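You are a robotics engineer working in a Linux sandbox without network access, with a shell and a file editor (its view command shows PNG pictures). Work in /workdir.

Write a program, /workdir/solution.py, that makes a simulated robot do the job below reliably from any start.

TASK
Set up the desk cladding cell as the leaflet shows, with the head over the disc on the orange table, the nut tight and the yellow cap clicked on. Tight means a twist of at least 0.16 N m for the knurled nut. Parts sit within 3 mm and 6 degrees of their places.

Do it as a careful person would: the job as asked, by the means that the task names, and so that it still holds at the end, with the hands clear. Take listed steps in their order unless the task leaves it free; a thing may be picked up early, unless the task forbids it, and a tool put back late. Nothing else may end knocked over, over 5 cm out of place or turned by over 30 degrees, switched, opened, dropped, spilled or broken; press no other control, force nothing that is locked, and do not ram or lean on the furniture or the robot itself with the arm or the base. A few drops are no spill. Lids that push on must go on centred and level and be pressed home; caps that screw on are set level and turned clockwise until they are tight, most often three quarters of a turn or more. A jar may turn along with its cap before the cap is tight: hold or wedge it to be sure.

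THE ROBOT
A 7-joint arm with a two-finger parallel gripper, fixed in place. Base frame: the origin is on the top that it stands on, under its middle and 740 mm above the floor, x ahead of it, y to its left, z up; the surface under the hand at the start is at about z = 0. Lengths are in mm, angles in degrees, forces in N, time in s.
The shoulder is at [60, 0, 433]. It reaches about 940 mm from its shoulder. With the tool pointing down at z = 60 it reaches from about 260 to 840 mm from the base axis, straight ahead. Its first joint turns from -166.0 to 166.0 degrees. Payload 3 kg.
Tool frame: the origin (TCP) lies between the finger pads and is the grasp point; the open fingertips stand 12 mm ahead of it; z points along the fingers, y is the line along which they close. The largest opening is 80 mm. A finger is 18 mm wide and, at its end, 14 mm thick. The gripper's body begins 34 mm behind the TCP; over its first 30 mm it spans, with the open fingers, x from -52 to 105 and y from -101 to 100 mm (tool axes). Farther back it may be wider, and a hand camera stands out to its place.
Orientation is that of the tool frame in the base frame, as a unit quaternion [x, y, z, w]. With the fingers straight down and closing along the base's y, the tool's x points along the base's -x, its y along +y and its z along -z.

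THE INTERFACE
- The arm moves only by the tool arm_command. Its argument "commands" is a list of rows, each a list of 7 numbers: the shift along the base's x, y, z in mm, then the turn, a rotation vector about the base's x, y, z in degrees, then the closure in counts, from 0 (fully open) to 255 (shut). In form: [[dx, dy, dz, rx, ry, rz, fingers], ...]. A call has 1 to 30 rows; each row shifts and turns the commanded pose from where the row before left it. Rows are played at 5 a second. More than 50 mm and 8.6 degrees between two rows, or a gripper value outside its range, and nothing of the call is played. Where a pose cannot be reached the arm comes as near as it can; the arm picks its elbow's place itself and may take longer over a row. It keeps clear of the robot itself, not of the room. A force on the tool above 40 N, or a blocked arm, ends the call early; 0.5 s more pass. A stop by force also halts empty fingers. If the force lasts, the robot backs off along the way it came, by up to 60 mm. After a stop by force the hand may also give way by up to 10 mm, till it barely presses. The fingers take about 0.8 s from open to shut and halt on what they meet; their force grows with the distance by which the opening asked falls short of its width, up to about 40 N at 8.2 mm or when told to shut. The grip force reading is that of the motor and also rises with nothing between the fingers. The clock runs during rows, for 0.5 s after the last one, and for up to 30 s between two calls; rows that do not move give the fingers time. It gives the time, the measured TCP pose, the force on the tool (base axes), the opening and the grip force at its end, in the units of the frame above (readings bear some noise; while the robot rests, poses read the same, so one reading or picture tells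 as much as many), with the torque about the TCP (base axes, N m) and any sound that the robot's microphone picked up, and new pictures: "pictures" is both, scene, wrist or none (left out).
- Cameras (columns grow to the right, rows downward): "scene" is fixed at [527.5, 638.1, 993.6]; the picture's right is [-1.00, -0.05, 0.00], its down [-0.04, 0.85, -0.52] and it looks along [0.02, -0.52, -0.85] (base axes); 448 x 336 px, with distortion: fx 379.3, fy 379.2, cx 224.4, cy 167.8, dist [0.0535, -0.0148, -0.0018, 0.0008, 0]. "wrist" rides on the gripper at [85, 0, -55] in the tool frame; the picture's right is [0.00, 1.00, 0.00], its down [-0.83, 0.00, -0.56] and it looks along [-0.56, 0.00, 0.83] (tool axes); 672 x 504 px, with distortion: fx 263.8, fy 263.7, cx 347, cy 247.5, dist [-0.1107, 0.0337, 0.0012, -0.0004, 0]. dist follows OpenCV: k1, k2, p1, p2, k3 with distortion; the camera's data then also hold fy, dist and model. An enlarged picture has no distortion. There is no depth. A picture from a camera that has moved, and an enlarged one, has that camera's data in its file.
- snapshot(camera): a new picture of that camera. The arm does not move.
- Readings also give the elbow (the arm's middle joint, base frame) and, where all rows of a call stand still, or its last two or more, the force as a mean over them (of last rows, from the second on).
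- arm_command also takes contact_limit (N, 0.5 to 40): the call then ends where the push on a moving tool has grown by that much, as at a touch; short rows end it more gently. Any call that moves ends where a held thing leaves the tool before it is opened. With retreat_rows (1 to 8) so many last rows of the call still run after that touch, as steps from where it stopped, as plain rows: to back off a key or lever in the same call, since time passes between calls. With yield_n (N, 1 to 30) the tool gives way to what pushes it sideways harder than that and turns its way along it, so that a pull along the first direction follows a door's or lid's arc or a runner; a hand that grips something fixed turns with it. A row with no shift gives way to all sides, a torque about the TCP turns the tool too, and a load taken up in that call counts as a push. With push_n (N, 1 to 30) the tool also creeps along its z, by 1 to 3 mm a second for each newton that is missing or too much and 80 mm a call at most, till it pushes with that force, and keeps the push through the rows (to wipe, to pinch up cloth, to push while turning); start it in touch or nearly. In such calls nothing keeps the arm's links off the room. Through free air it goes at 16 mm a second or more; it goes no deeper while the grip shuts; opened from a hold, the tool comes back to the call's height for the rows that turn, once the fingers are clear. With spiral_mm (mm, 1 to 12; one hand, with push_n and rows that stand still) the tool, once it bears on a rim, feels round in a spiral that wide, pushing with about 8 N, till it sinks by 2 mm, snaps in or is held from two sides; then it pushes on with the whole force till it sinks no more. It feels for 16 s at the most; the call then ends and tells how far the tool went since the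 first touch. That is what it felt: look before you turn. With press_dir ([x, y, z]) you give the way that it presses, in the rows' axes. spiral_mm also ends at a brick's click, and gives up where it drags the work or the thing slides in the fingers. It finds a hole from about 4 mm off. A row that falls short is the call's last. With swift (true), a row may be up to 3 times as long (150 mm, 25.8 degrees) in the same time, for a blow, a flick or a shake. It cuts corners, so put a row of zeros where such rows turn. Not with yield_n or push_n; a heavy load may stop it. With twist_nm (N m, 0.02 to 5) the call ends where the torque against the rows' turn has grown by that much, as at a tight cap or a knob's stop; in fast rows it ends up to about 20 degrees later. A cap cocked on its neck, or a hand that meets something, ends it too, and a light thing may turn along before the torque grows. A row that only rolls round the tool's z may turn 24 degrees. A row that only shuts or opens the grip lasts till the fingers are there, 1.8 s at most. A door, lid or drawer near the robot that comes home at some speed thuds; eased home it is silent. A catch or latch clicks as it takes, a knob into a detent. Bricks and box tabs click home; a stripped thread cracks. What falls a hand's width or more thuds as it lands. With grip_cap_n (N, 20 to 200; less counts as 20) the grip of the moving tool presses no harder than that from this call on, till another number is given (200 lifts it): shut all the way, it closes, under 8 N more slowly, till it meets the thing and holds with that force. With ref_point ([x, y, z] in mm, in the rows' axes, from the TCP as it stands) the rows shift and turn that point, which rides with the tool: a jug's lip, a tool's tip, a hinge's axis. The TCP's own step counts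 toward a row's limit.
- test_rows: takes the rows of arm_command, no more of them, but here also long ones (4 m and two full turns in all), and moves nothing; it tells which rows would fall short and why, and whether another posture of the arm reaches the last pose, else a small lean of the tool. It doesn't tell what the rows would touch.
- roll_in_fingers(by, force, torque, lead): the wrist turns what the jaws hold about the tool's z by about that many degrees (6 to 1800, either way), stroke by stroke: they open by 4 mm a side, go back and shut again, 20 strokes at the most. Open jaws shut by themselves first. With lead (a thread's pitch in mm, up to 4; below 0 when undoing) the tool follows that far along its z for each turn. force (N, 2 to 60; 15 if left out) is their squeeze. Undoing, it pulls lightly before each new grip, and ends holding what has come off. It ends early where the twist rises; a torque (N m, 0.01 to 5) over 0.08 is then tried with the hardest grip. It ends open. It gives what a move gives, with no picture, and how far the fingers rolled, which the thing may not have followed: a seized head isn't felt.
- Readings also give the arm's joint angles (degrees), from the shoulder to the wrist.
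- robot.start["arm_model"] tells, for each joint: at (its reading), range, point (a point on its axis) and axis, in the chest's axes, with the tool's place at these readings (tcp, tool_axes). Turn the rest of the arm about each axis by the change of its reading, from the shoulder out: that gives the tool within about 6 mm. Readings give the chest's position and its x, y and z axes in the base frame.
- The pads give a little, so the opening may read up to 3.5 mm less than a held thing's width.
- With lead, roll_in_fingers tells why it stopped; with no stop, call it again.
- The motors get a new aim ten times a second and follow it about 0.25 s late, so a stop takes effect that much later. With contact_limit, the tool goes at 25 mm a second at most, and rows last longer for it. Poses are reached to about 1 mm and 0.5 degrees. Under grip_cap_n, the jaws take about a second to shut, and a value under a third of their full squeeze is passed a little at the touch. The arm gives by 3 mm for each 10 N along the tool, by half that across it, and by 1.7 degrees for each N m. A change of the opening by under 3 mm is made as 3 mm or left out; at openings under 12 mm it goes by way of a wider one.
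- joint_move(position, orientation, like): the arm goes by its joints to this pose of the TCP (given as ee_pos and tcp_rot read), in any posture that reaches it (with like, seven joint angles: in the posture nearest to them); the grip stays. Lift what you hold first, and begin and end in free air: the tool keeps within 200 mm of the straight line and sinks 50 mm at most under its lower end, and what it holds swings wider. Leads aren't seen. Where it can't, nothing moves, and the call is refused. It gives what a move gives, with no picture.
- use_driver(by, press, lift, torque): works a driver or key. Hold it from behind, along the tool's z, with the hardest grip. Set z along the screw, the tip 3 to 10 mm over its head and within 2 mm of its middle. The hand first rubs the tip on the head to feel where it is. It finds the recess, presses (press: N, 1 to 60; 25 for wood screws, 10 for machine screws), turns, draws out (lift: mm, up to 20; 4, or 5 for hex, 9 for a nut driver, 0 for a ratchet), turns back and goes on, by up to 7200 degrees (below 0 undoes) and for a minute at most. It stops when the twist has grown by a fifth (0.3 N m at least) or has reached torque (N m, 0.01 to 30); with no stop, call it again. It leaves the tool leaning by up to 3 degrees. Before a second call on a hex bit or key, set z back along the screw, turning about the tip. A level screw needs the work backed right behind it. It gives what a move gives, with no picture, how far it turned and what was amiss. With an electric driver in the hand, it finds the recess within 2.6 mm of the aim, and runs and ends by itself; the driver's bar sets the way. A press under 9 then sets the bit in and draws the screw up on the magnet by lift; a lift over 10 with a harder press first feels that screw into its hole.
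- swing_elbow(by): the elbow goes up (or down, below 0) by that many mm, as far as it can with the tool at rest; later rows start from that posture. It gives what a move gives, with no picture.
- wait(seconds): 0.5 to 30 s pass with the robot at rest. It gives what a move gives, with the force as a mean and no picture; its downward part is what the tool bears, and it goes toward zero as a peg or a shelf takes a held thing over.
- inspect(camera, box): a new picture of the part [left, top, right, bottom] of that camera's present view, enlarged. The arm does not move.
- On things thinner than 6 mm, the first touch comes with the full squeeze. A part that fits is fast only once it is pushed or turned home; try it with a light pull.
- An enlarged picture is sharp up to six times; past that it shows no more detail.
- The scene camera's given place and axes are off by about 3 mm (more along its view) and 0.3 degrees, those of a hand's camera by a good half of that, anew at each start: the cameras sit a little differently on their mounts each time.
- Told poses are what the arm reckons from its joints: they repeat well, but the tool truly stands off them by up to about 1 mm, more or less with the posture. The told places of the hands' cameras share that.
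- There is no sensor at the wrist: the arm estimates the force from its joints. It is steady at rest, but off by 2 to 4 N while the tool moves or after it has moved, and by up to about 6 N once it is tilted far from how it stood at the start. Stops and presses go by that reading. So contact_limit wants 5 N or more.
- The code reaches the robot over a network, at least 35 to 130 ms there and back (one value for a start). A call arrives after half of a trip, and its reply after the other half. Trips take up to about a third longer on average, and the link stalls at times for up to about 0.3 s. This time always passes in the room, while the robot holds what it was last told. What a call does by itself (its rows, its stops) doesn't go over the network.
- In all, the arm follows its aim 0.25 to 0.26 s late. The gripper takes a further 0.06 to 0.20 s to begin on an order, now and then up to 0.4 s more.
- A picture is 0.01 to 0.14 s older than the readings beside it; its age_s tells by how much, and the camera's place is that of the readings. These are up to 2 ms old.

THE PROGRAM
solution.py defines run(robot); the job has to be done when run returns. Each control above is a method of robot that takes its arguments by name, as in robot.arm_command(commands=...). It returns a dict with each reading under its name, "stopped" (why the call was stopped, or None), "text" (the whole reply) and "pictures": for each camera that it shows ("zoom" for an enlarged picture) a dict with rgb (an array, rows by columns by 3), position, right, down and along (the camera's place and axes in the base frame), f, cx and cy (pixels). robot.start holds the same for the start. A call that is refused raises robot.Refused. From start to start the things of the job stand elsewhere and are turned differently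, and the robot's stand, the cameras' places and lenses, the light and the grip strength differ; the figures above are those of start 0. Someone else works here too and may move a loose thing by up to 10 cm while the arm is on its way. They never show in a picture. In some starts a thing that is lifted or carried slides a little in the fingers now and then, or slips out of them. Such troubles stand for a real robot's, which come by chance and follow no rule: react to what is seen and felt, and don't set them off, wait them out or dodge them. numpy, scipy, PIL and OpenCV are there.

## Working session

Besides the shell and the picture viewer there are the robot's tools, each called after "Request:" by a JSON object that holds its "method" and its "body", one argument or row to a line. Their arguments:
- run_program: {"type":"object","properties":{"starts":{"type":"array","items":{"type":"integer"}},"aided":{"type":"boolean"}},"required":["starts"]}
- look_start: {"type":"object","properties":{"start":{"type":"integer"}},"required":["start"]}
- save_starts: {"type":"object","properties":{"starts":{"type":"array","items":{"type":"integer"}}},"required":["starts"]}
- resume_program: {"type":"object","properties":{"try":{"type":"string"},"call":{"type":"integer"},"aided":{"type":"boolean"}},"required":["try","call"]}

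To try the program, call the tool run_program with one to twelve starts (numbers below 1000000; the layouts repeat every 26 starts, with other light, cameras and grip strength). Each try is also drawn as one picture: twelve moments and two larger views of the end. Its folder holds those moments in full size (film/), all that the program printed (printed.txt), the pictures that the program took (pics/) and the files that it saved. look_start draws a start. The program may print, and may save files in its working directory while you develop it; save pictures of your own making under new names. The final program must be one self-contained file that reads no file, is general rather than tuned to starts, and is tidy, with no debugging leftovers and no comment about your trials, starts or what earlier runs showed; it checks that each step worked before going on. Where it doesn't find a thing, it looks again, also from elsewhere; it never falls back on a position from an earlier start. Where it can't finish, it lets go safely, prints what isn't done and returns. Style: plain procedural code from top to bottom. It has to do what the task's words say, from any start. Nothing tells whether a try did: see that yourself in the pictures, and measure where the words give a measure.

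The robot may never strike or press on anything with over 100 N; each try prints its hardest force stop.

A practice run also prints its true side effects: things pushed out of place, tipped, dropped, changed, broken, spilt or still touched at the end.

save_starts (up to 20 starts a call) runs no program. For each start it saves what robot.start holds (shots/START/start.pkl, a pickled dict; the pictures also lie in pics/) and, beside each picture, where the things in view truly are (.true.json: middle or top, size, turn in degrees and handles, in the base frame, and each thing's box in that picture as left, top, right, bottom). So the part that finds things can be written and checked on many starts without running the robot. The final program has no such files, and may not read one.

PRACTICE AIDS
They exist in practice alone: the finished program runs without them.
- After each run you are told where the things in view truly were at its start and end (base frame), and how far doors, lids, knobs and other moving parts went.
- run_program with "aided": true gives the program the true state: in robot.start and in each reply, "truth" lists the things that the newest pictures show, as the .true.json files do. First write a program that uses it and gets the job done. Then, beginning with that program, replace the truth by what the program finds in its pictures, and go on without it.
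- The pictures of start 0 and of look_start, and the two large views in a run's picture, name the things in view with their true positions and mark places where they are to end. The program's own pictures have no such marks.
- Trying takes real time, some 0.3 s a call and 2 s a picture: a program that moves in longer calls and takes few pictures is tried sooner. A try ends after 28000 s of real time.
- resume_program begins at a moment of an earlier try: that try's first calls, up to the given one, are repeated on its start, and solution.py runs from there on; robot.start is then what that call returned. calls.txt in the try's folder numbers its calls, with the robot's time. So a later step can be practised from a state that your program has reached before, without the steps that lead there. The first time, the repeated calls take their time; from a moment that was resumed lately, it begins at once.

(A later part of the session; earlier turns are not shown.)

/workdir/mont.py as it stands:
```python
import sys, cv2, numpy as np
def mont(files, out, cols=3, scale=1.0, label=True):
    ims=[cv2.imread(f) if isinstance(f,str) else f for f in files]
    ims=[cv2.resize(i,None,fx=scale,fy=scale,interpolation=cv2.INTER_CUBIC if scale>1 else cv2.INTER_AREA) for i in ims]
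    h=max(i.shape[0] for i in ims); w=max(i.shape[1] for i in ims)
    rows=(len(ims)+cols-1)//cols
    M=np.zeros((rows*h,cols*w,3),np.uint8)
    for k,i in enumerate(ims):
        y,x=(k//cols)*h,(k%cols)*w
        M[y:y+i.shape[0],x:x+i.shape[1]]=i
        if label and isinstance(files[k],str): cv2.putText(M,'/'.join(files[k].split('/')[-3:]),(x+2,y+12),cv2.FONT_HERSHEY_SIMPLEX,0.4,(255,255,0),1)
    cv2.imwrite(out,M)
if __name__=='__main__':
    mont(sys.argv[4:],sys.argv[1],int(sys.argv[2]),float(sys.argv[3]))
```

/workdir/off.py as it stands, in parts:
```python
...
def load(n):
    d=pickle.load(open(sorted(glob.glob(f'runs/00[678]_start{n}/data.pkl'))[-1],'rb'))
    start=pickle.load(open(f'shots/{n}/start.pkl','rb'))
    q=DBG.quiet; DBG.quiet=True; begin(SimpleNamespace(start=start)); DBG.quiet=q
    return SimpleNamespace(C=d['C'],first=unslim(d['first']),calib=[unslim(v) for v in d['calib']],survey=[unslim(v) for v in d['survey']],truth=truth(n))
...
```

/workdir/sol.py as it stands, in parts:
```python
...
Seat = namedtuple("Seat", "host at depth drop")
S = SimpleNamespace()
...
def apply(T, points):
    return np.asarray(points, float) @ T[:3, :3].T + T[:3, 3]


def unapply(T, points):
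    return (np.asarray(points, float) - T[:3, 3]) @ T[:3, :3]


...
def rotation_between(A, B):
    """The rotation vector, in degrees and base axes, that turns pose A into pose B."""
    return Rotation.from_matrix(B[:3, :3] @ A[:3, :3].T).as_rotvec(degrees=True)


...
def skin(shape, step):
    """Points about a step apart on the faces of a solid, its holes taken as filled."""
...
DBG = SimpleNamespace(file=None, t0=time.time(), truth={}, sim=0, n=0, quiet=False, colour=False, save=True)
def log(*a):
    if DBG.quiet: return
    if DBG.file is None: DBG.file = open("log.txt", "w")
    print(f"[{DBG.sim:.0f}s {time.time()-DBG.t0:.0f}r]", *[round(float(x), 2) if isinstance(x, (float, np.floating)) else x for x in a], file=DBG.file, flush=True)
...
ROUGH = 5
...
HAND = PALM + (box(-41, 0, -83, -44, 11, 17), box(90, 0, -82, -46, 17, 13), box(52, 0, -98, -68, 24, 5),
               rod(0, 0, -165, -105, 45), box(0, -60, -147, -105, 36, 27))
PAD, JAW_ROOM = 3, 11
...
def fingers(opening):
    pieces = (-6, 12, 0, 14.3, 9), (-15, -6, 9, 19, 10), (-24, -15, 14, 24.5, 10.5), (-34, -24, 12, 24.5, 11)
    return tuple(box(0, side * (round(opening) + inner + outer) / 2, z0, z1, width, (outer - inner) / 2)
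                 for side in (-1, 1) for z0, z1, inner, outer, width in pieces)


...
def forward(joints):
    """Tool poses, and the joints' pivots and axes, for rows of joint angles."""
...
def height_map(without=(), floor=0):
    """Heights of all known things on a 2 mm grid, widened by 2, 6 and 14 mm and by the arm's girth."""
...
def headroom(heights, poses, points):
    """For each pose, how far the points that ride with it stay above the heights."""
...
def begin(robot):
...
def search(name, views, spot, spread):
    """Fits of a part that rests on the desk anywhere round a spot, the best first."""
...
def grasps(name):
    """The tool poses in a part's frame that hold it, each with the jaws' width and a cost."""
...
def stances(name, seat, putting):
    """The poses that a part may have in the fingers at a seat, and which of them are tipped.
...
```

```bash
cd /workdir && python3 lg.py 026_start20 -v 165:200 | grep -v ' view ' | cut -c1-200; python3 lg.py 026_start23 -v 155:190 | grep -v ' view ' | cut -c1-200
```

```text
== 026_start20
166 . [632.9 -160.6 20.1] F [0.0 -0.2 2.0] op 32.4 32.0 q [-19 52 3 108 -2 20 -112]
166 grip collar 34 32.4 [0. -0.2 2.]
167 . [632.3 -160.4 60.1] F [0.2 -3.1 -1.8] op 32.4 31.8 q [-19 46 3 111 -2 23 -112]
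167 travel 0 0 to [288.13 -318.62 230.39] q [-55. -2. 0. 158. 0. 25. -159.]
169 . [484.8 -289.2 165.1] F [0.3 -1.7 -0.8] op 32.4 32.0 q [-37 23 3 134 -2 24 -134]
171 . [288.9 -317.7 231.0] F [1.3 -1.6 -0.5] op 32.4 31.5 q [-52 -2 -3 158 0 25 -159]
171 host cell share 0.76 moved [0.15 0.02 -0.33] [0.03 0. -0.04]
171 register cell 0.79 [0. -0.19 -0.01] [0.79 0.38 0.42]
171 held collar share 0.64 1 moved [0.51 -0.05 -1.08] [0.01 -0.06 -0.] first 0.64 0.63 unseen
175 . [289.0 -318.7 191.1] F [-1.3 -0.8 1.4] op 32.4 31.8 q [-51 5 -3 157 1 18 -160]
175 host cell share 0.78 moved [0.06 -0.02 -0.11] [0.01 0.01 0.]
175 register cell 0.76 [0.1 -0.25 -0.2] [0.76 0.39 0.39]
175 held collar share 0.57 1 moved [0.07 0. -0.31] [-0.02 1.42 0.] first 0.57 0.55 unseen
176 . [289.2 -318.6 186.3] F [-0.5 -1.4 1.0] op 32.4 32.2 q [-52 6 -2 156 3 18 -162]
177 . [287.6 -318.5 183.5] F [0.5 -1.5 1.1] op 32.4 32.4 q [-52 7 -2 157 3 18 -162]
178 . [287.6 -318.4 181.2] F [-0.2 -2.2 0.6] op 32.4 32.0 q [-52 7 -2 156 3 18 -162]
178 steer [0.55 0.07 -0.13] [-0.4 0.36 0.]
182 . [287.9 -317.9 160.1] F [0.0 -0.9 -0.7] op 32.4 31.5 q [-52 12 -2 156 4 14 -163] stopped in row 16: TOUCH
182 short [-0.25 0.43 32.21] [0. -0.9 -0.7]
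188 . [288.7 -317.2 125.3] F [0.2 -2.0 -0.8] op 32.4 32.4 q [-53 19 0 154 5 8 -163] the tool went since the first touch: [0.4 0.5 0.0] stopped in row 5: the force on the tool passed its limit at 40 N 
188 short [0.53 1.03 -2.59] [0.2 -2. -0.8]
189 . [288.7 -317.2 125.3] F [0.2 -1.8 -0.6] op 32.4 32.0 q [-53 19 0 154 5 8 -163]
190 . [288.7 -317.2 125.3] F [0.4 -1.6 -0.5] op 44.4 0.0 q [-53 19 0 154 5 8 -163]
192 . [288.6 -317.2 185.5] F [0.0 0.2 -1.7] op 44.4 0.1 q [-52 6 -2 157 2 18 -161]
192 part collar share 0.83 0.86 moved [-0.64 -0.02 -0.58] [0.62 0.23 0.01]
192 seated collar 0.64 0.66 unseen
192 plan arm to cell final cost 0.12 0.0 0.12 grip [0. 10. 13.] leans [0 0] askew [0 0] drop 0.0
195 . [288.5 -317.2 185.2] F [0.0 0.1 -1.7] op 54.3 0.0 q [-52 6 -2 157 3 18 -161]
195 travel 1 0 to [710.63 -349.03 85.84] q [-28. 63. -0. 72. -0. 45. -50.]
196 . [288.4 -317.3 229.8] F [-1.6 -1.7 -0.9] op 54.3 0.0 q [-52 -2 -3 157 1 26 -160]
198 . [514.9 -399.5 190.2] F [-0.9 -1.3 -0.7] op 54.3 0.1 q [-40 30 -2 114 0 36 -105]
== 026_start23
156 . [794.4 132.9 105.5] F [-0.2 -1.4 -4.6] op 56.0 39.3 q [11 62 -1 69 1 49 56]
158 . [655.5 16.1 194.4] F [-0.6 -1.1 -5.0] op 56.0 40.4 q [8 30 -7 114 8 41 -9]
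160 . [416.0 -35.7 218.4] F [-0.2 -1.9 -4.8] op 56.0 39.9 q [3 -2 -11 158 16 34 -74]
162 . [372.1 -26.1 180.2] F [1.1 -2.8 -4.1] op 56.0 39.9 q [5 -1 -9 168 14 19 -63]
163 . [357.9 -65.1 124.5] F [0.0 -1.3 -3.3] op 56.0 40.3 q [-3 14 -2 167 27 1 -77]
165 . [350.4 -53.5 114.2] F [0.3 -1.9 -4.0] op 56.0 39.8 q [-13 17 12 168 37 -6 -83]
165 host cell share 0.74 moved [0.5 -2.41 0.06] [-0.09 -0.16 0.37]
165 register cell 0.73 [0.07 -0.05 -0.09] [0.73 0.44 0.42]
165 held block share 0.68 1 moved [-0.09 0.06 -0.27] [-0.16 -0.49 0.12] first 0.68 0.63 unseen
167 . [350.2 -55.6 76.1] F [-0.4 -1.5 -3.0] op 56.0 40.1 q [-19 29 16 164 34 -14 -83]
167 host cell share 0.77 moved [0.03 0.03 0.03] [-0.06 -0.16 0.03]
167 register cell 0.7 [0.16 -0.31 0.53] [0.69 0.7 0.4]
167 held block share 0.72 1 moved [-0.13 -0.03 0.07] [0.04 0.05 0.04] first 0.72 0.68 unseen
169 . [350.4 -55.6 72.2] F [0.4 -1.6 -3.7] op 56.0 40.2 q [-19 30 16 164 33 -15 -83]
170 . [350.1 -55.6 68.9] F [0.8 -2.0 -4.0] op 56.0 39.4 q [-19 31 16 164 33 -16 -83]
170 . [350.7 -56.6 66.7] F [0.4 -1.1 -3.5] op 56.0 39.6 q [-20 31 16 163 33 -16 -83]
170 steer [-0.09 0.6 0.5] [0.58 -0.63 0.]
172 . [351.2 -56.5 64.2] F [-0.1 -1.8 -4.0] op 56.0 39.9 q [-20 32 16 163 32 -16 -83] stopped in row 4: TOUCH
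172 short [0.59 -0.51 5.5] [-0.1 -1.8 -4.]
174 . [351.4 -55.9 58.4] F [1.2 -1.4 -2.0] op 56.0 39.8 q [-20 33 16 162 32 -17 -83] the tool went since the first touch: [0.4 0.7 0.3] stopped in row 5: the force on the tool passed its limit at 40 N
174 short [0.81 0.15 -0.3] [1.2 -1.4 -2.]
175 . [351.0 -55.4 57.5] F [-0.1 -1.9 -6.0] op 56.0 39.7 q [-20 34 16 162 32 -17 -83]
176 . [351.2 -55.6 57.3] F [0.1 -2.0 -1.0] op 67.9 0.1 q [-20 34 16 162 32 -17 -83]
178 . [352.1 -55.4 117.5] F [-0.9 -1.8 -1.9] op 67.9 0.1 q [-10 16 9 168 35 -5 -82]
178 part block share 0.76 0.77 moved [0.59 -0.05 -0.44] [-0.02 0.22 -0.01]
178 mark block 0.72 True
178 seated block 0.59 0.22 unseen
178 plan collar to cell final cost 0.64 0.0 0.64 grip [0. 0. 19.] leans [0 0] askew [0 0] drop 6.4
181 . [352.1 -55.5 117.2] F [-0.9 -1.6 -2.0] op 44.8 0.1 q [-10 16 9 168 35 -5 -82]
181 travel 0 7 to [428.51 116.34 91.68] q [18. 26. -0. 154. -0. 1. -23.]
182 . [442.7 54.8 238.0] F [0.1 -1.6 -1.1] op 44.8 0.1 q [1 -5 7 159 18 25 -54]
184 . [428.5 116.7 406.7] F [0.2 -1.7 -1.2] op 44.8 0.2 q [17 -27 0 150 0 57 -23]
185 . [428.2 117.0 361.4] F [0.1 -1.8 0.1] op 44.8 0.1 q [17 -23 0 154 0 49 -24]
186 . [428.5 116.1 316.8] F [-0.2 -0.3 -0.3] op 44.8 0.0 q [17 -18 0 156 0 41 -24]
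187 . [428.5 116.6 271.1] F [-1.0 -1.8 1.2] op 44.8 0.0 q [17 -10 0 158 0 32 -24]
188 . [428.6 116.5 226.0] F [-0.1 -2.3 0.1] op 44.8 0.0 q [17 -2 0 159 1 23 -24]
189 . [428.1 116.7 181.3] F [1.5 -1.4 -0.2] op 44.8 0.1 q [17 7 0 158 1 15 -24]
190 . [428.0 117.0 136.3] F [-0.2 -2.5 1.1] op 44.8 0.1 q [18 16 0 156 -1 8 -22]
```

```bash
cd /workdir && cat t33.py; python3 t33.py '02*' '01*' 2>&1 | tail -40
```

```text
import glob,re,sys,numpy as np
for f in sorted(sum((glob.glob(f'/workdir/runs/{p}/log.txt') for p in sys.argv[1:]),[])):
    g=None; last=[]
    for l in open(f):
        m=re.match(r'\[(\d+)s \d+r\]\s+(.*)',l)
        if not m: continue
        t,s=int(m[1]),m[2]
        if s.startswith('. '):
            p=np.array(re.match(r'\. \[(.*?)\]',s)[1].split(','),float); last.append((t,p,re.search(r'op (\S+)',s)[1],'left the tool' in s))
        if s.startswith('grip '): g=last[-1]; n=len(last)
        if 'slipped in' in s and g:
            print(f.split('/')[-2],s.split()[2],'dt',t-g[0],'calls',len(last)-n,'from',g[1].round(),'prev',last[-2][1].round(),'now',last[-1][1].round(),'op',last[-1][2],last[-1][3])
019_start1 collar dt 8 calls 3 from [271. 734.  21.] prev [397. 557. 177.] now [393. 356. 226.] op 0.0 True
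019_start5 nozzle dt 13 calls 6 from [347. 429.  20.] prev [410. 562. 189.] now [411. 562. 184.] op 19.2 True
019_start5 nut dt 1 calls 1 from [159. 408.  14.] prev [159. 408.  14.] now [159. 408.  51.] op 0.0 True
019_start8 nozzle dt 5 calls 2 from [829. 250. 106.] prev [829. 249. 200.] now [695. 191. 268.] op 30.4 True
021_start13 nut dt 5 calls 2 from [329. 779.  18.] prev [329. 779.  57.] now [182. 687.  46.] op 0.0 True
022_start1 collar dt 1 calls 1 from [271. 735.  21.] prev [271. 735.  21.] now [272. 736.  61.] op 0.0 True
022_start1 lens dt 3 calls 2 from [380. 694.  30.] prev [380. 694.  70.] now [399. 654. 140.] op 0.0 True
022_start1 guard dt 1 calls 1 from [326.  79.  43.] prev [326.  79.  43.] now [326.  79.  78.] op 0.0 True
022_start17 arm dt 2 calls 1 from [299. 633.  15.] prev [299. 633.  15.] now [299. 633.  55.] op 9.9 True
022_start17 nut dt 1 calls 1 from [174. 706.  14.] prev [174. 706.  14.] now [173. 706.  51.] op 0.0 True
022_start17 guard dt 1 calls 1 from [325. 179.  42.] prev [325. 179.  42.] now [325. 179.  78.] op 0.0 True
022_start17 guard dt 2 calls 1 from [336. 123.  56.] prev [336. 123.  56.] now [336. 123.  86.] op 0.0 True
022_start4 block dt 3 calls 3 from [477. 368.  20.] prev [477. 367. 105.] now [478. 368. 106.] op 2.0 True
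022_start4 arm dt 2 calls 2 from [281. 687.  16.] prev [281. 687.  55.] now [282. 689.  97.] op 0.0 True
023_start26 disc dt 7 calls 3 from [571. 160.  20.] prev [525. 115. 155.] now [525. 115. 155.] op 0.0 False
023_start28 disc dt 7 calls 4 from [ 402. -165.   19.] prev [ 340. -232.  109.] now [ 340. -232.  109.] op 0.0 False
023_start29 disc dt 5 calls 3 from [ 555. -174.   21.] prev [ 555. -174.  106.] now [ 555. -174.  106.] op 0.0 False
023_start29 block dt 7 calls 4 from [666. -84.  21.] prev [ 452. -219.  177.] now [ 452. -219.  177.] op 0.0 False
023_start29 collar dt 6 calls 4 from [ 731. -162.   21.] prev [ 504. -301.  204.] now [ 504. -301.  204.] op 0.0 False
023_start33 disc dt 5 calls 3 from [396. 308.  21.] prev [454. 298. 132.] now [454. 298. 132.] op 0.0 False
023_start35 disc dt 5 calls 4 from [248. 454.  19.] prev [247. 454. 150.] now [247. 454. 149.] op 0.0 False
023_start35 block dt 7 calls 4 from [ 72. 638.  20.] prev [217. 356. 229.] now [217. 356. 230.] op 0.0 False
023_start35 nut dt 4 calls 3 from [214. 618.  14.] prev [213. 618.  99.] now [213. 618.  99.] op 0.0 False
023_start35 collar dt 4 calls 3 from [414. 254.  20.] prev [401. 263.  88.] now [402. 263.  88.] op 33.2 False
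023_start35 arm dt 10 calls 4 from [292. 758.  14.] prev [302. 392. 256.] now [302. 392. 256.] op 0.0 False
023_start37 disc dt 8 calls 4 from [750. 309.  18.] prev [439.  16. 198.] now [439.  15. 198.] op 0.0 False
023_start38 disc dt 5 calls 3 from [403. 328.  20.] prev [426. 272.  76.] now [426. 272.  76.] op 0.0 False
023_start38 block dt 4 calls 3 from [589. 442.  20.] prev [571. 330.  96.] now [571. 330.  96.] op 0.0 False
023_start38 collar dt 9 calls 5 from [612.   2.  20.] prev [564.  53. 200.] now [564.  53. 200.] op 0.0 False
023_start38 arm dt 7 calls 4 from [689. 357.  16.] prev [607. 225. 163.] now [607. 225. 163.] op 0.0 False
023_start38 nut dt 7 calls 3 from [785. 369.  17.] prev [605. 417.  48.] now [606. 417.  48.] op 0.0 False
023_start38 body dt 8 calls 4 from [688. 496.  39.] prev [603. 276. 202.] now [603. 276. 202.] op 0.0 False
023_start38 lens dt 6 calls 4 from [564. 190.  36.] prev [522. 166. 222.] now [522. 166. 222.] op 0.0 False
023_start38 cap dt 5 calls 3 from [560. 324.  14.] prev [499. 188. 232.] now [499. 188. 232.] op 0.0 False
023_start45 disc dt 8 calls 5 from [419. 579.  20.] prev [368. 302. 187.] now [368. 302. 186.] op 0.0 False
023_start45 block dt 6 calls 4 from [282. 306.  20.] prev [300. 258. 146.] now [300. 258. 146.] op 0.0 False
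023_start45 block dt 2 calls 1 from [288. 109.  62.] prev [288. 109.  62.] now [287. 109. 102.] op 14.3 True
026_start20 guard dt 6 calls 3 from [  22. -314.   57.] prev [  22. -314.  138.] now [  51. -353.  161.] op 0.0 True
026_start21 guard dt 12 calls 7 from [ -39. -293.   43.] prev [ 325. -190.  271.] now [ 313. -169.  227.] op 0.0 True
026_start22 collar dt 3 calls 2 from [204. 186.  21.] prev [203. 186.  60.] now [203. 185. 105.] op 0.0 True
```

Request:
{"method": "look_start", "body": {
  "start": 24
}}

```text
time: 0.0
ee_pos: [484.7, 21.2, 314.8]
tcp_rot: [0.0, 1.0, 0.0, 0.0]
force: [0.0, 0.0, 0.0]
moment: [0.0, 0.0, 0.0]
opening: 79.9
grip_force: 0.0
joint angles: [0.5, -10.4, 2.4, 149.6, 0.7, 40.8, 2.4]
elbow: [84.1, 3.9, 759.3]
chest position: [-0.1, 0.0, 433.0]
chest axes: [[1.0, 0.0004, 0.0], [-0.0004, 1.0, 0.0], [0.0, 0.0, 1.0]]
pictures: runs/028_start24/pics/000_scene.png, runs/028_start24/pics/000_wrist.png
```

```bash
cd /workdir && cat vw.py; cat fake.py | head -80; cat flt.py; python3 lg.py 026_start24 | head -40
```

```text
from off import *
# usage: vw.py run out scale n1 n2 ... : draws the model over saved views
def load_view(run,k):
    d=pickle.load(open(f'runs/{run}/view{k:03d}.pkl','rb')); v=d['view']; v['rgb']=cv2.imdecode(v['rgb'],1); v=unslim(v)
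    S.things=d['things']; S.held=d['held']; S.in_hand=d['in_hand']; S.opening=d['opening']; S.mount_error=d['mount_error']; S.seated={k:Seat(*s) for k,s in d['seated'].items()}
    S.seated={k:next((o for o in list(SEATS.values())+IN_RACK+[IN_TUBE] if o.host==s.host and np.allclose(o.at,s.at)),s) for k,s in S.seated.items()}
    S.tool=getattr(v,'tool',None)
    if S.held: v.in_front[S.held]=SHAPES[S.held],v.tool@S.in_hand; S.things[S.held]=v.tool@S.in_hand
    return v
if __name__=='__main__':
    run=sys.argv[1]; run_begin(run); ims=[]
    for k in sys.argv[2:]:
        v=load_view(run,int(k)); ims.append(draw(v,S.things if '+' not in k else {}))
    ims+=[ims[0]*0]*(len(ims)%2)
    cv2.imwrite('tmp/m.png',np.vstack([np.hstack(ims[i:i+2]) for i in range(0,len(ims),2)])); print(ims[0].shape)
from off import *
import sol
class Refused(Exception): pass
class Fake:
    Refused=Refused
    def __init__(s,start): s.start=start; s.q=np.radians(start['joint angles']); s.T=pose(start['ee_pos'],Rotation.from_quat(start['tcp_rot']).as_matrix()); s.op=80; s.t=0; s.worst=(99,)
    def reply(s,**k): return dict(ee_pos=s.T[:3,3].round(2).tolist(),tcp_rot=Rotation.from_matrix(s.T[:3,:3]).as_quat().tolist(),force=[0,0,0],opening=s.op,grip_force=0,time=s.t,text='',stopped=k.pop('stopped',None),**{'joint angles':np.degrees(s.q).tolist()},**k)
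    def arm_command(s,commands,**k):
        for r in commands:
            T=about(s.T[:3,3],np.array(r[:6]))@s.T
            lo,hi=S.low,S.high; S.low,S.high=lo-.05,hi+.05
            q,ok=inverse(T[None],s.q[None]); S.low,S.high=lo,hi
            if not ok[0]: print('   short row at',s.T[:3,3],np.degrees(s.q).round()); break
            s.T,s.q=T,q[0]; s.op=max(80.2*(1-r[6]/255),s.width if r[6]==255 else 0)
            if r[:6]==[0,0,-1,0,0,0]: return s.reply(heard='snap')
        return s.reply()
    def joint_move(s,position,orientation,like):
        T=pose(position,Rotation.from_quat(orientation).as_matrix()); q,ok=inverse(T[None],np.radians(like)[None])
        if not ok[0]: raise Refused('no')
        s.T,s.q=T,q[0]; return s.reply()
    def roll_in_fingers(s,**k): s.op=41; return s.reply(stopped='torque asked for')
sol.dbg_reply=lambda r:0
sol.close_up=sol.register=sol.look_at_seat=sol.dbg_final=lambda *a:0; sol.measure_held=sol.measure_host=sol.measure_part=lambda *a:0
_take,_push=sol.take,sol.push
def take(m): S.robot.width=m.width; _take(m)
def push(n):
    T=S.things[n]; p=plan_push(n); S.robot.width=0; _push(n); S.things[n]=pose((p[1][:3,3]-p[0][:3,3])*.9)@T
sol.take,sol.push=take,push
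def survey():
    S.things=pickle.load(open(f'tmp/things{S.n}.pkl','rb'))
    S.things['wall']=S.things['cell']
    for k,s in zip(['guard']+PANELS,IN_RACK): S.seated[k]=s
sol.survey=survey
def la(n): raise Trouble('missing '+n)
sol.look_again=la
if __name__=='__main__':
  for n in map(int,sys.argv[1:]):
    print('== start',n); S.n=n; t=time.time()
    run(Fake(pickle.load(open(f'shots/{n}/start.pkl','rb')))); print('time',round(time.time()-t))
import sys,re
for l in sys.stdin:
    l=re.sub(r'^\[.*?r\] ','',l.rstrip()); m=re.search(r'cost (\S+)',l)
    if m and float(m[1])<3.5 and 'stopover' not in l or re.match(r'\s*(travel|grip|steer|short \[|seated|TROUBLE|The cell|climbing)',l): continue
    print(re.sub(r'\s+',' ',l.replace('plan ','').replace(' final','').replace(' drop 0.0','')))
== 026_start24
15 calibration 0.76 [1.13 0.8 -1.85 -0.08 0.06 0.02] [86.08 0.23 -56.08]
28 register plate 0.68 [7.26 3.36 1.59] [0.68 0.39 0.46]
28 register plate 0.68 [0. -0. 0.01] [0.68 0.48 0.42]
28 guess arm [785.33 323.07 10.93] 0.87 296.99 unseen
28 guess body [545.47 -151.3 23.97] 0.71 96.78 unseen
28 guess nozzle [690.18 199.89 42.85] 0.61 132.96 unseen
28 guess cap [810.67 134.62 7.88] 0.6 67.75 unseen
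28 guess nut [403.63 270.08 7.42] 0.69 188.02 unseen
28 guess lens [620.31 330.27 21.73] 0.66 183.41 unseen
28 guess disc [680.2 415.99 8.92] 0.68 142.8 unseen
28 guess block [647.26 11.08 11.81] 0.67 381.94 unseen
28 guess collar [281.02 73.38 10.87] 0.54 69.49 unseen
28 plan disc to cell final cost 0.01 0.01 0.0 grip [0. 0. 17.] leans [0 0] askew [0 0] drop 0.0
49 part disc share 0.76 0.78 moved [0.83 0.19 -1.03] [0.11 1.2 -0.]
49 mark disc 0.68 True
51 part disc share 0.76 0.76 moved [-0.1 0.02 0.02] [0.07 0.15 -0.02]
51 mark disc 0.69 True
55 grip disc 55.6 55.2 [0.2 1. 0.8]
62 host cell share 0.64 moved [0.17 0. 0.42] [0.11 -0.04 -0.14]
62 register cell 0.71 [0.2 0.38 0.48] [0.71 0.36 0.33]
62 held disc share 0.72 1 moved [0.38 0.05 -0.96] [0.01 1.19 -0.] first 0.72 0.79 unseen
65 host cell share 0.74 moved [0.13 0.03 -0.82] [-0.09 0.08 0.14]
65 register cell 0.68 [0.44 -0.27 0.56] [0.68 0.32 0.34]
65 held disc share 0.69 1 moved [0.05 -0.08 0.04] [0.07 0.09 -0.] first 0.69 0.75 unseen
70 short [-0.04 0.5 0.72] [0.7 1.9 -2.6]
70 short [-0.04 0.5 0.72] [0.7 1.9 -2.6]
73 part disc share 0.92 0.95 moved [-0.37 -0.07 0.64] [0.13 0.16 -0.]
73 mark disc 0.72 True
73 seated disc 0.74 0.21 unseen
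73 TROUBLE there is no way to take the block
84 register cell 0.75 [0.29 -0.3 -0.66] [0.75 0.35 0.36]
84 at seat block cell [0.18 0.23 0.22 0.2] [0.98 -6.19 8.3] [0.63 0.29 -0.15]
90 closer block [421.43 13.72 49.6] views 31 3 []
115 check collar 0.56 78.14
115 check arm 0.86 288.14
115 check nut 0.69 186.86
115 check nozzle 0.62 144.39
115 check body 0.71 96.31
115 check lens 0.69 205.37
```

```bash
cd /workdir && cat off.py | head -60; for n in 20 21 22 23 24 25; do cp runs/026_start$n/things.pkl tmp/things$n.pkl; done; python3 vw.py 026_start24 6 7 8 9 && cat t5.py
```

```text
import glob, json, pickle, time, sys
import sol
from sol import *
NAMES={'workpiece disc':'disc','small die block':'block','height collar':'collar','head arm':'arm','knurled nut':'nut','powder nozzle':'nozzle','head body':'body','lens barrel':'lens','yellow dust cap':'cap','gold spatter guard':'guard','leaflet':'leaflet'}
DBG.file=sys.stdout; DBG.save=False
def unslim(d):
    v=SimpleNamespace(**d); v.soft=cv2.GaussianBlur(v.rgb.astype(np.float32)+20,(0,0),0.8); v.level=np.percentile(v.soft.mean(2),75); v.mask=None; v.slack=getattr(v,"slack",0); return v
def truth(n):
    out={}
    for cam in 'scene','wrist':
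        j=json.load(open(f'shots/{n}/pics/000_{cam}.true.json'))
        for t in (j['things'] if isinstance(j,dict) else j):
            if t['name'] in NAMES: out[NAMES[t['name']]]=t
    return out
def load(n):
    d=pickle.load(open(sorted(glob.glob(f'runs/00[678]_start{n}/data.pkl'))[-1],'rb'))
    start=pickle.load(open(f'shots/{n}/start.pkl','rb'))
    q=DBG.quiet; DBG.quiet=True; begin(SimpleNamespace(start=start)); DBG.quiet=q
    return SimpleNamespace(C=d['C'],first=unslim(d['first']),calib=[unslim(v) for v in d['calib']],survey=[unslim(v) for v in d['survey']],truth=truth(n))
def draw(view,items,scale=1):
    im=cv2.resize(view.rgb[...,::-1].copy(),None,fx=scale,fy=scale,interpolation=cv2.INTER_CUBIC)
    for name,T in items.items():
        if name=='stand': continue
        P,_=edges_in_view(view,name,T)
        for u,v in np.round((project(view,apply(T,P))+.5)*scale-.5).astype(int): im[v,u]=(0,255,0); im[min(v+1,im.shape[0]-1),u]=(255,0,255)
    return im
STARTS=[0,1,2,3,4,5,7,8,9,10,12,15,17]
def prep(n):
    d=load(n); S.things['cell']=d.C
    r=fit('cell',d.C,d.calib,[20,20,.3,.3,.3,5],12,mount_doubt=2.5); C=r.T; S.mount_error=r.mount_error
    C=pose([*C[:2,3],0],turn(Z,np.degrees(np.arctan2(C[1,0],C[0,0]))))
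    for k in 'cell','plate','rack','holder': S.things[k]=C
    for k,T in zip(['guard']+PANELS,RACK_SLOTS): S.things[k]=C@T
    for v in d.survey+[d.first]: v.T=v.told@nudge(S.mount_error)
    d.C=C; return d
def true_pose(name,t):
    R=turn(Z,t['yaw'])@turn(X,t['tilt'])
    return pose(np.array(t['centre'])-R@middle(SHAPES[name]),R)

def run_view(run,k,opening=80):
    f=glob.glob(f'runs/{run}/pics/{k:03d}_*.json')[0]; j=json.load(open(f)); j['rgb']=cv2.imread(f[:-4]+'png')[...,::-1]
    S.opening=opening; return make_view(j,'scene' not in f)
def run_begin(run):
    n=int(run.split('start')[1])%26; start=pickle.load(open(f'shots/{n}/start.pkl','rb'))
    q=DBG.quiet; DBG.quiet=True; begin(SimpleNamespace(start=start)); DBG.quiet=q
    S.things=pickle.load(open(f'runs/{run}/things.pkl','rb'))Traceback (most recent call last):
  File "/workdir/vw.py", line 15, in <module>
    cv2.imwrite('tmp/m.png',np.vstack([np.hstack(ims[i:i+2]) for i in range(0,len(ims),2)])); print(ims[0].shape)
                                       ~~~~~~~~~^^^^^^^^^^^^
    return _nx.concatenate(arrs, 1, dtype=dtype, casting=casting)
           ~~~~~~~~~~~~~~~^^^^^^^^^^^^^^^^^^^^^^^^^^^^^^^^^^^^^^^
ValueError: all the input array dimensions except for the concatenation axis must match exactly, but along dimension 0, the array at index 0 has size 506 and the array at index 1 has size 333
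```

View /workdir/tmp/m.png

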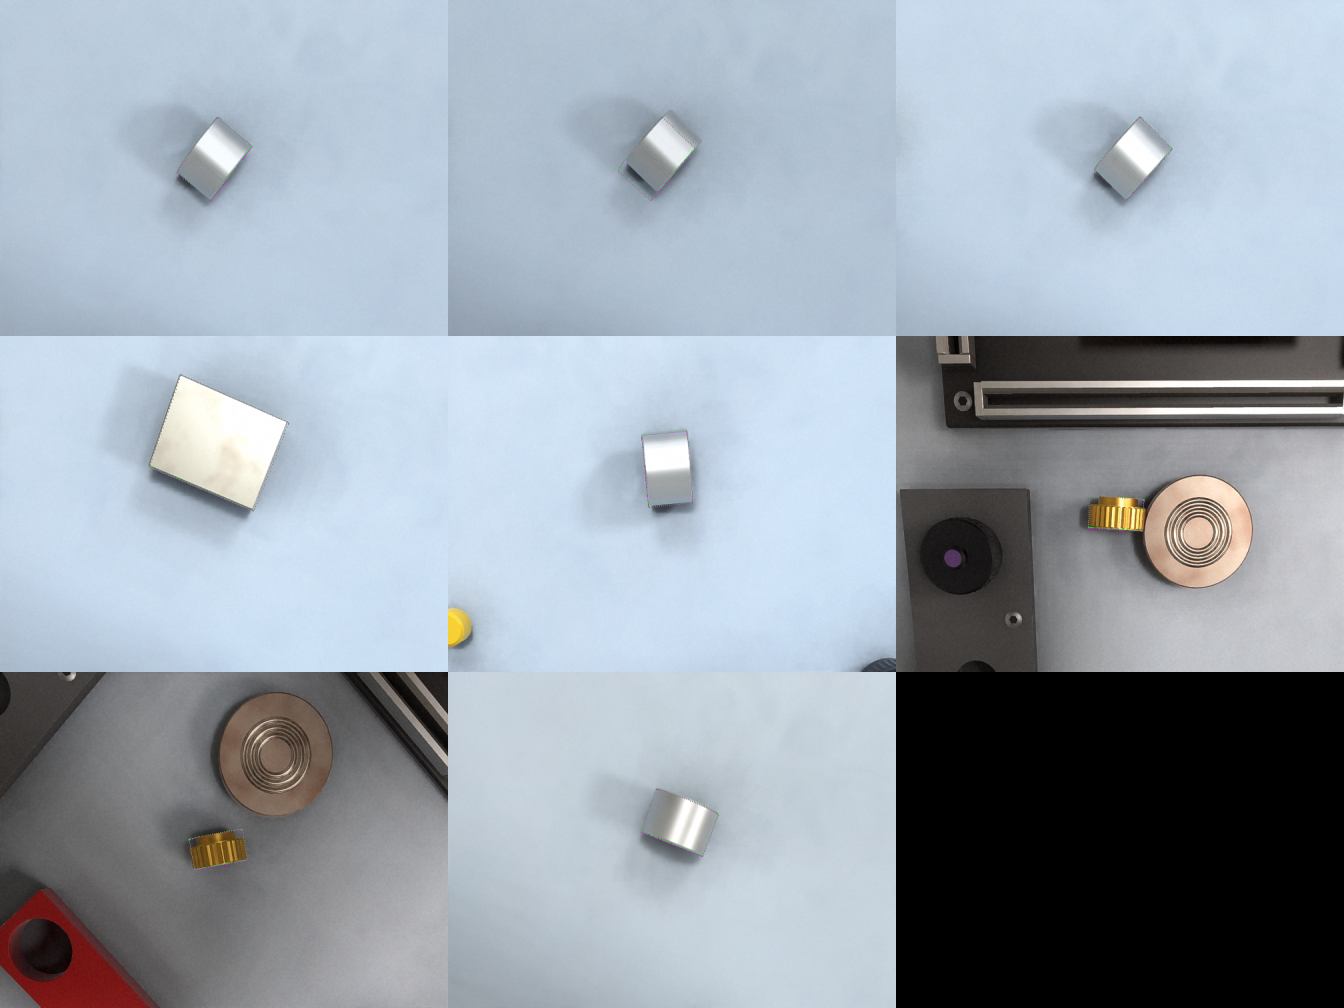

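```bash
cd /workdir && sed -i 's/ims.append(draw(v,S.things if .+. not in k else {}))/ims.append(cv2.resize(draw(v,S.things if "+" not in k else {}),(672,504)))/' vw.py && python3 vw.py 026_start24 6 7 8 10
```

```text
(504, 672, 3)
```

View /workdir/tmp/m.png

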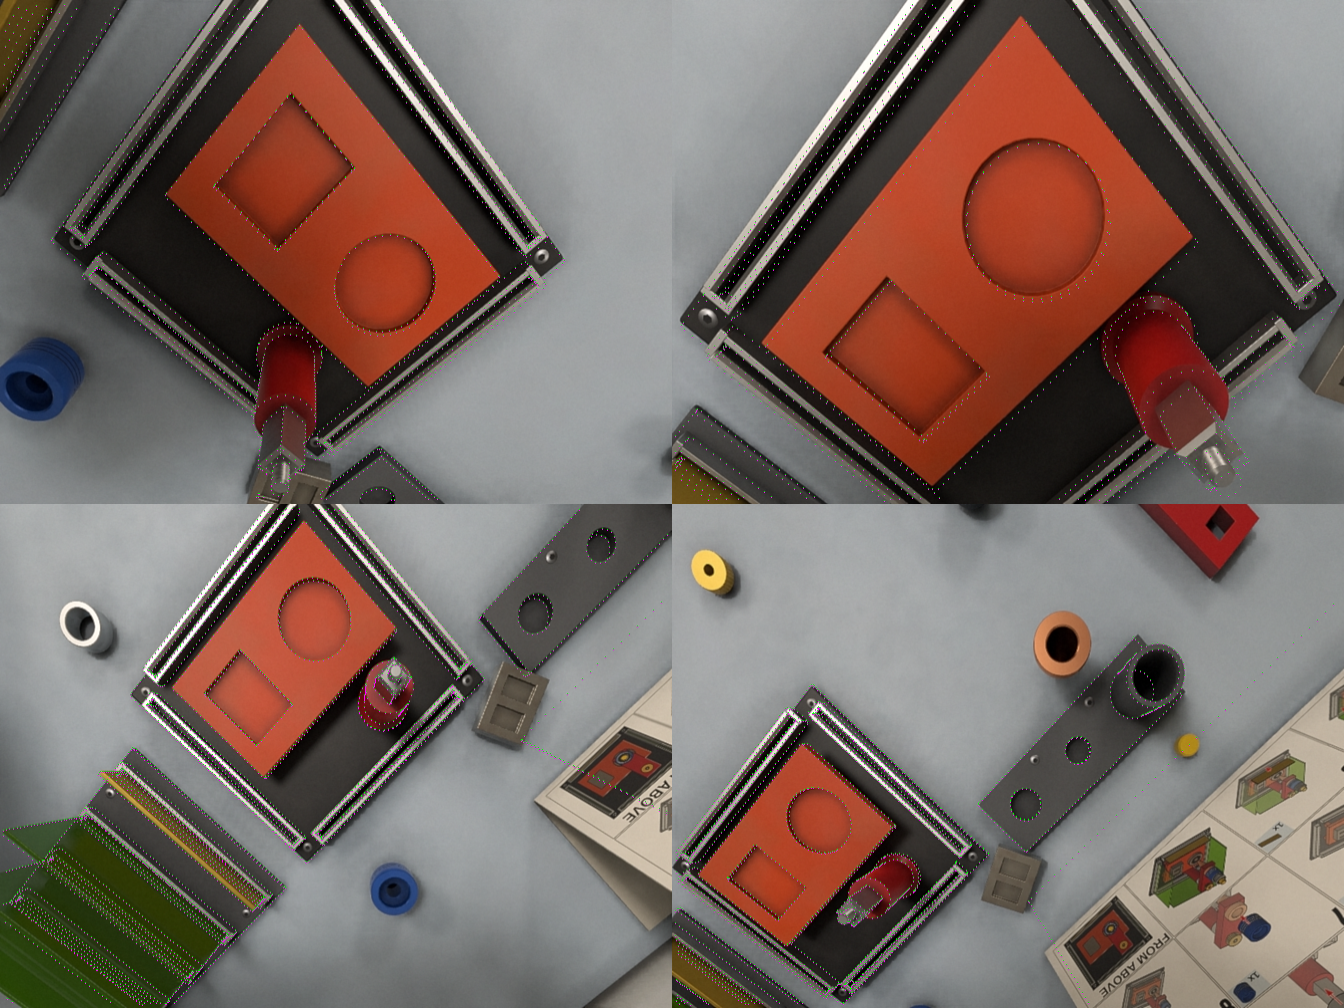

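```bash
cd /workdir && cat > t42.py <<'E'
from off import *
n=int(sys.argv[1]); name=sys.argv[2]
start=pickle.load(open(f'shots/{n}/start.pkl','rb')); DBG.quiet=True; begin(SimpleNamespace(start=start)); DBG.quiet=False
S.things=pickle.load(open(f'tmp/things{n}.pkl','rb'))
C=S.things['cell']
for k,T in S.things.items(): print(k, unapply(C,T[:3,3]).round(0), rotation_between(C,T).round(0))
ground=height_map([name]); holds,widths,costs=grasps(name)
stands,_=stances(name,Seat(None,S.things[name],20,0),False)
for st in stands:
  for h,w,c in zip(holds,widths,costs):
    tool=st@h
    if tool[2,2]<-0.8 and c<ROUGH:
        jaws=np.concatenate([skin(fingers(w + room), 3) for room in (1, JAW_ROOM)])
        a,b=headroom(ground.tight,tool[None],jaws)[0],headroom(ground.tight,tool[None],skin(HAND,7))[0]
        if min(a,b)>-25: print(w,apply(h,PAD*Z).round(1),'z',(C[:3,:3].T@tool[:3,2]).round(2),'x',(C[:3,:3].T@tool[:3,0]).round(2),'jaws',round(a,1),'hand',round(b,1))
E
python3 t42.py 24 block
```

```text
stand [-311. -349.    0.] [-0.  0. 45.]
cell [0. 0. 0.] [0. 0. 0.]
plate [0. 0. 0.] [0. 0. 0.]
rack [0. 0. 0.] [0. 0. 0.]
holder [0. 0. 0.] [0. 0. 0.]
wall [0. 0. 0.] [0. 0. 0.]
guard [  15. -172.    6.] [0. 0. 0.]
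panel 1 [  15. -228.    6.] [0. 0. 0.]
panel 2 [  15. -284.    6.] [0. 0. 0.]
panel 3 [  15. -340.    6.] [0. 0. 0.]
leaflet [220. 292.   0.] [19. 19. -0.]
arm [ 18. 434.  -0.] [ -0.  -0. -84.]
body [183. -71.  -0.] [-1. -0. 42.]
nozzle [ 38. 280.  -0.] [-0.  0. 48.]
cap [169. 319.  -0.] [ 0. -0. 34.]
nut [-215.  127.   -0.] [ 0.  0. 45.]
lens [-104.  323.   -0.] [-0. -0. 44.]
disc [-122.  426.   -0.] [-0.  0. 51.]
block [140. 116.  -0.] [-0.  0. 26.]
collar [-163.  -99.   -0.] [ 0. -0. 39.]
44 [ 0.  0. 18.] z [ 0.08 -0.16 -0.98] x [ 0.43 -0.88  0.18] jaws -14.0 hand 22.3
44 [ 0.  0. 18.] z [ 0.15 -0.31 -0.94] x [ 0.41 -0.84  0.34] jaws -13.6 hand 21.6
44 [ 0.  0. 18.] z [ 0.22 -0.45 -0.86] x [ 0.38 -0.78  0.5 ] jaws -12.5 hand 15.7
56 [ 0.  0. 18.] z [ 0.31  0.15 -0.94] x [-0.84 -0.42 -0.34] jaws -7.8 hand -16.9
56 [ 0.  0. 18.] z [ 0. -0. -1.] x [-0.9  -0.44 -0.  ] jaws -5.3 hand 40.6
56 [ 0.  0. 18.] z [-0.15 -0.08 -0.98] x [-0.88 -0.43  0.17] jaws -6.7 hand 36.6
56 [ 0.  0. 18.] z [-0.31 -0.15 -0.94] x [-0.84 -0.41  0.34] jaws -7.8 hand 31.5
56 [ 0.  0. 18.] z [-0.45 -0.22 -0.87] x [-0.78 -0.38  0.5 ] jaws -8.6 hand 16.9
44 [ 0.   0.  21.5] z [ 0.08 -0.16 -0.98] x [ 0.43 -0.88  0.18] jaws -10.5 hand 25.8
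44 [ 0.   0.  21.5] z [ 0.15 -0.31 -0.94] x [ 0.41 -0.84  0.34] jaws -10.1 hand 25.1
44 [ 0.   0.  21.5] z [ 0.22 -0.45 -0.86] x [ 0.38 -0.78  0.5 ] jaws -9.0 hand 19.2
56 [ 0.   0.  21.5] z [ 0.31  0.15 -0.94] x [-0.84 -0.42 -0.34] jaws -4.3 hand -13.4
56 [ 0.   0.  21.5] z [ 0. -0. -1.] x [-0.9  -0.44 -0.  ] jaws -1.8 hand 44.1
56 [ 0.   0.  21.5] z [-0.15 -0.08 -0.98] x [-0.88 -0.43  0.17] jaws -3.2 hand 40.1
56 [ 0.   0.  21.5] z [-0.31 -0.15 -0.94] x [-0.84 -0.41  0.34] jaws -4.3 hand 35.0
56 [ 0.   0.  21.5] z [-0.45 -0.22 -0.87] x [-0.78 -0.38  0.5 ] jaws -5.1 hand 20.4
44 [ 0.  0. 12.] z [ 0.08 -0.16 -0.98] x [ 0.43 -0.88  0.18] jaws -20.0 hand 16.3
44 [ 0.  0. 12.] z [ 0.15 -0.31 -0.94] x [ 0.41 -0.84  0.34] jaws -19.6 hand 15.6
44 [ 0.  0. 12.] z [ 0.22 -0.45 -0.86] x [ 0.38 -0.78  0.5 ] jaws -18.5 hand 9.7
56 [ 0.  0. 12.] z [ 0.31  0.15 -0.94] x [-0.84 -0.42 -0.34] jaws -13.8 hand -22.9
56 [ 0.  0. 12.] z [ 0. -0. -1.] x [-0.9  -0.44 -0.  ] jaws -11.3 hand 34.6
56 [ 0.  0. 12.] z [-0.15 -0.08 -0.98] x [-0.88 -0.43  0.17] jaws -12.7 hand 30.6
56 [ 0.  0. 12.] z [-0.31 -0.15 -0.94] x [-0.84 -0.41  0.34] jaws -13.8 hand 25.5
56 [ 0.  0. 12.] z [-0.45 -0.22 -0.87] x [-0.78 -0.38  0.5 ] jaws -14.6 hand 10.9
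44 [ 0.  0. 18.] z [ 0.22 -0.45 -0.86] x [-0.38  0.78 -0.5 ] jaws -12.5 hand -7.5
44 [ 0.  0. 18.] z [ 0.15 -0.31 -0.94] x [-0.41  0.84 -0.34] jaws -13.6 hand 13.0
44 [ 0.  0. 18.] z [ 0.08 -0.16 -0.98] x [-0.43  0.88 -0.18] jaws -14.0 hand 22.3
56 [ 0.  0. 18.] z [-0.15 -0.08 -0.98] x [ 0.88  0.43 -0.17] jaws -6.7 hand -12.6
56 [ 0.  0. 18.] z [ 0. -0. -1.] x [0.9  0.44 0.  ] jaws -5.3 hand 17.3
56 [ 0.  0. 18.] z [ 0.16  0.07 -0.98] x [0.88 0.44 0.17] jaws -6.7 hand 31.0
56 [ 0.  0. 18.] z [ 0.31  0.15 -0.94] x [0.84 0.42 0.34] jaws -7.8 hand 20.1
44 [ 0.   0.  21.5] z [ 0.22 -0.45 -0.86] x [-0.38  0.78 -0.5 ] jaws -9.0 hand -4.0
44 [ 0.   0.  21.5] z [ 0.15 -0.31 -0.94] x [-0.41  0.84 -0.34] jaws -10.1 hand 16.5
44 [ 0.   0.  21.5] z [ 0.08 -0.16 -0.98] x [-0.43  0.88 -0.18] jaws -10.5 hand 25.8
56 [ 0.   0.  21.5] z [-0.15 -0.08 -0.98] x [ 0.88  0.43 -0.17] jaws -3.2 hand -9.1
56 [ 0.   0.  21.5] z [ 0. -0. -1.] x [0.9  0.44 0.  ] jaws -1.8 hand 20.8
56 [ 0.   0.  21.5] z [ 0.16  0.07 -0.98] x [0.88 0.44 0.17] jaws -3.2 hand 34.5
56 [ 0.   0.  21.5] z [ 0.31  0.15 -0.94] x [0.84 0.42 0.34] jaws -4.3 hand 23.6
44 [ 0.  0. 12.] z [ 0.22 -0.45 -0.86] x [-0.38  0.78 -0.5 ] jaws -18.5 hand -13.5
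44 [ 0.  0. 12.] z [ 0.15 -0.31 -0.94] x [-0.41  0.84 -0.34] jaws -19.6 hand 7.0
44 [ 0.  0. 12.] z [ 0.08 -0.16 -0.98] x [-0.43  0.88 -0.18] jaws -20.0 hand 16.3
56 [ 0.  0. 12.] z [-0.15 -0.08 -0.98] x [ 0.88  0.43 -0.17] jaws -12.7 hand -18.6
56 [ 0.  0. 12.] z [ 0. -0. -1.] x [0.9  0.44 0.  ] jaws -11.3 hand 11.3
56 [ 0.  0. 12.] z [ 0.16  0.07 -0.98] x [0.88 0.44 0.17] jaws -12.7 hand 25.0
56 [ 0.  0. 12.] z [ 0.31  0.15 -0.94] x [0.84 0.42 0.34] jaws -13.8 hand 14.1
```

```bash
cd /workdir && cat > t43.py <<'E'
from off import *
import re
start=pickle.load(open(f'shots/21/start.pkl','rb')); DBG.quiet=True; begin(SimpleNamespace(start=start))
rows=[];bad=[]
for f in glob.glob('runs/0[12]*/log.txt'):
    for l in open(f):
        m=re.search(r' q \[(.*?)\](.*)',l)
        if m and ' . [' in l:
            q=np.array(m[1].split(),float)
            if len(q)==7: (bad if "robot's body" in m[2] else rows).append(q); 
            if "robot's body" in m[2]: print(f.split('/')[1],q,m[2][:110])
def feats(Q):
    T,p,a=forward(np.radians(Q)); wrist,side,back=p[:,5],a[:,5],-a[:,4]
    pts={'wrist':wrist,'bulge':wrist+70*side,'b2':wrist+60*(side+back),'flange':T[:,:3,3]-205*T[:,:3,2],'palm+':T[:,:3,3]-70*T[:,:3,2]+80*T[:,:3,1],'palm-':T[:,:3,3]-70*T[:,:3,2]-80*T[:,:3,1],'cam':T[:,:3,3]-65*T[:,:3,2]+90*T[:,:3,0]}
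    return {k:np.linalg.norm(v[:,:2]-S.shoulder[:2],axis=1) for k,v in pts.items()},pts
rows=np.unique(np.array(rows),axis=0); F,P=feats(rows); B,PB=feats(np.array(bad))
for k in F: print(k,'ok min',np.sort(F[k])[:8].round(),'bad',B[k].round(),PB[k][:,2].round())
i=np.argsort(F['bulge'])[:12]; print(np.c_[rows[i],F['bulge'][i],P['bulge'][i,2]].round())
E
python3 t43.py; grep -h refused runs/02[2-6]*/log.txt | wc -l
```

```text
019_start19 [  2.   2.  16. 174. -50.  13. -23.]  out of reach, approached as far as the arm can: row 3 (row 3: the arm would meet the robot's body; short by 8
019_start5 [  22.    4.   22.  174.  -39.    3. -187.]  out of reach, approached as far as the arm can: row 3 (row 3: the arm would meet the robot's body; short by 1
026_start21 [  -6.   -5.  -41.  170.  -80.    6. -150.]  stopped: the arm was blocked (arm near the robot's body); the commanded pose is now the measured one
026_start21 [  -3.  -20.  -44.  174.  -66.   17. -164.]  out of reach, approached as far as the arm can: row 3 (row 3: the arm would meet the robot's body; short by 8
wrist ok min [181. 184. 186. 187. 188. 189. 189. 189.] bad [203. 201. 233. 212.] [369. 363. 401. 430.]
bulge ok min [130. 133. 134. 135. 136. 136. 137. 138.] bad [156. 166. 167. 156.] [366. 362. 385. 414.]
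b2 ok min [139. 139. 140. 141. 141. 141. 141. 143.] bad [157. 167. 162. 141.] [426. 422. 445. 471.]
flange ok min [164. 168. 173. 181. 182. 182. 185. 185.] bad [267. 275. 265. 266.] [352. 360. 398. 434.]
palm+ ok min [160. 161. 161. 168. 172. 173. 186. 186.] bad [185. 326. 340. 340.] [221. 226. 282. 318.]
palm- ok min [128. 128. 128. 130. 133. 133. 134. 135.] bad [326. 239. 259. 263.] [217. 225. 251. 288.]
cam ok min [133. 136. 136. 137. 137. 137. 138. 138.] bad [226. 353. 371. 374.] [230. 220. 272. 310.]
[[  26.   40.  -30.  168.  -41.  -33. -187.  130.  266.]
 [  26.   43.  -28.  166.  -40.  -31. -185.  133.  254.]
 [  27.   41.  -32.  167.  -43.  -33. -184.  134.  264.]
 [  30.   40.  -34.  167.  -47.  -33. -180.  135.  270.]
 [  26.   40.  -29.  167.  -40.  -30. -185.  136.  263.]
 [  26.   42.  -28.  166.  -40.  -31. -185.  136.  256.]
 [  30.   42.  -34.  166.  -47.  -33. -179.  137.  265.]
 [  81.   39.  -35.  167.  -48.  -34. -174.  138.  274.]
 [  25.   23.  -33.  172.  -48.  -17. -184.  138.  313.]
 [  28.   41.  -32.  166.  -44.  -33. -182.  139.  263.]
 [  32.   41.  -36.  166.  -49.  -33. -177.  140.  270.]
 [  29.   43.  -30.  165.  -42.  -30. -182.  140.  254.]]
28
```

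```bash
cd /workdir && cat >> t43.py <<'E'
def f2(Q):
    T,p,a=forward(np.radians(Q)); wrist,side,back=p[:,5],a[:,5],-a[:,4]; out={}
    for k,v in {'wrist':wrist,'bulge':wrist+70*side,'b2':wrist+60*(side+back),'b3':wrist+50*side+130*back}.items():
        for s in -70,0,70: out[k,s]=np.linalg.norm(v-(p[:,1]+s*a[:,1]),axis=1)
    return out
F,B=f2(rows),f2(np.array(bad))
for k in F: print(k,np.sort(F[k])[[0,1,2,4,8,16,32,64,128]].round(),'bad',B[k].round())
print(forward(np.radians(rows[:1]))[1][0], len(rows))
E
python3 t43.py | tail -20
```

```text
 [  29.   43.  -30.  165.  -42.  -30. -182.  140.  254.]]
('wrist', -70) [171. 180. 182. 182. 183. 196. 206. 222. 232.] bad [241. 247. 198. 174.]
('wrist', 0) [213. 213. 213. 213. 218. 224. 235. 235. 235.] bad [213. 213. 235. 213.]
('wrist', 70) [180. 180. 190. 198. 201. 206. 216. 232. 245.] bad [205. 198. 285. 265.]
('bulge', -70) [144. 147. 150. 151. 152. 156. 166. 185. 200.] bad [214. 230. 146. 137.]
('bulge', 0) [170. 170. 170. 173. 174. 176. 179. 187. 196.] bad [170. 181. 174. 157.]
('bulge', 70) [142. 142. 145. 146. 149. 152. 176. 191. 208.] bad [148. 149. 221. 201.]
('b2', -70) [128. 132. 135. 137. 138. 140. 151. 172. 185.] bad [202. 218. 132. 121.]
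('b2', 0) [158. 158. 158. 161. 163. 164. 167. 174. 183.] bad [158. 167. 162. 146.]
('b2', 70) [130. 130. 132. 133. 136. 139. 164. 181. 197.] bad [136. 136. 212. 194.]
('b3', -70) [143. 147. 149. 151. 151. 153. 164. 181. 190.] bad [210. 224. 148. 138.]
('b3', 0) [171. 171. 171. 174. 175. 176. 179. 184. 192.] bad [171. 178. 175. 162.]
('b3', 70) [148. 149. 149. 150. 152. 154. 177. 189. 205.] bad [154. 152. 222. 208.]
[[  60.      0.09  433.  ]
 [  60.      0.09  433.  ]
 [ 198.11  124.33  688.66]
 [ 146.58   81.84  737.17]
 [-129.14 -156.47  590.72]
 [-129.14 -156.47  590.72]
 [-189.45 -189.14  470.37]] 15354
```

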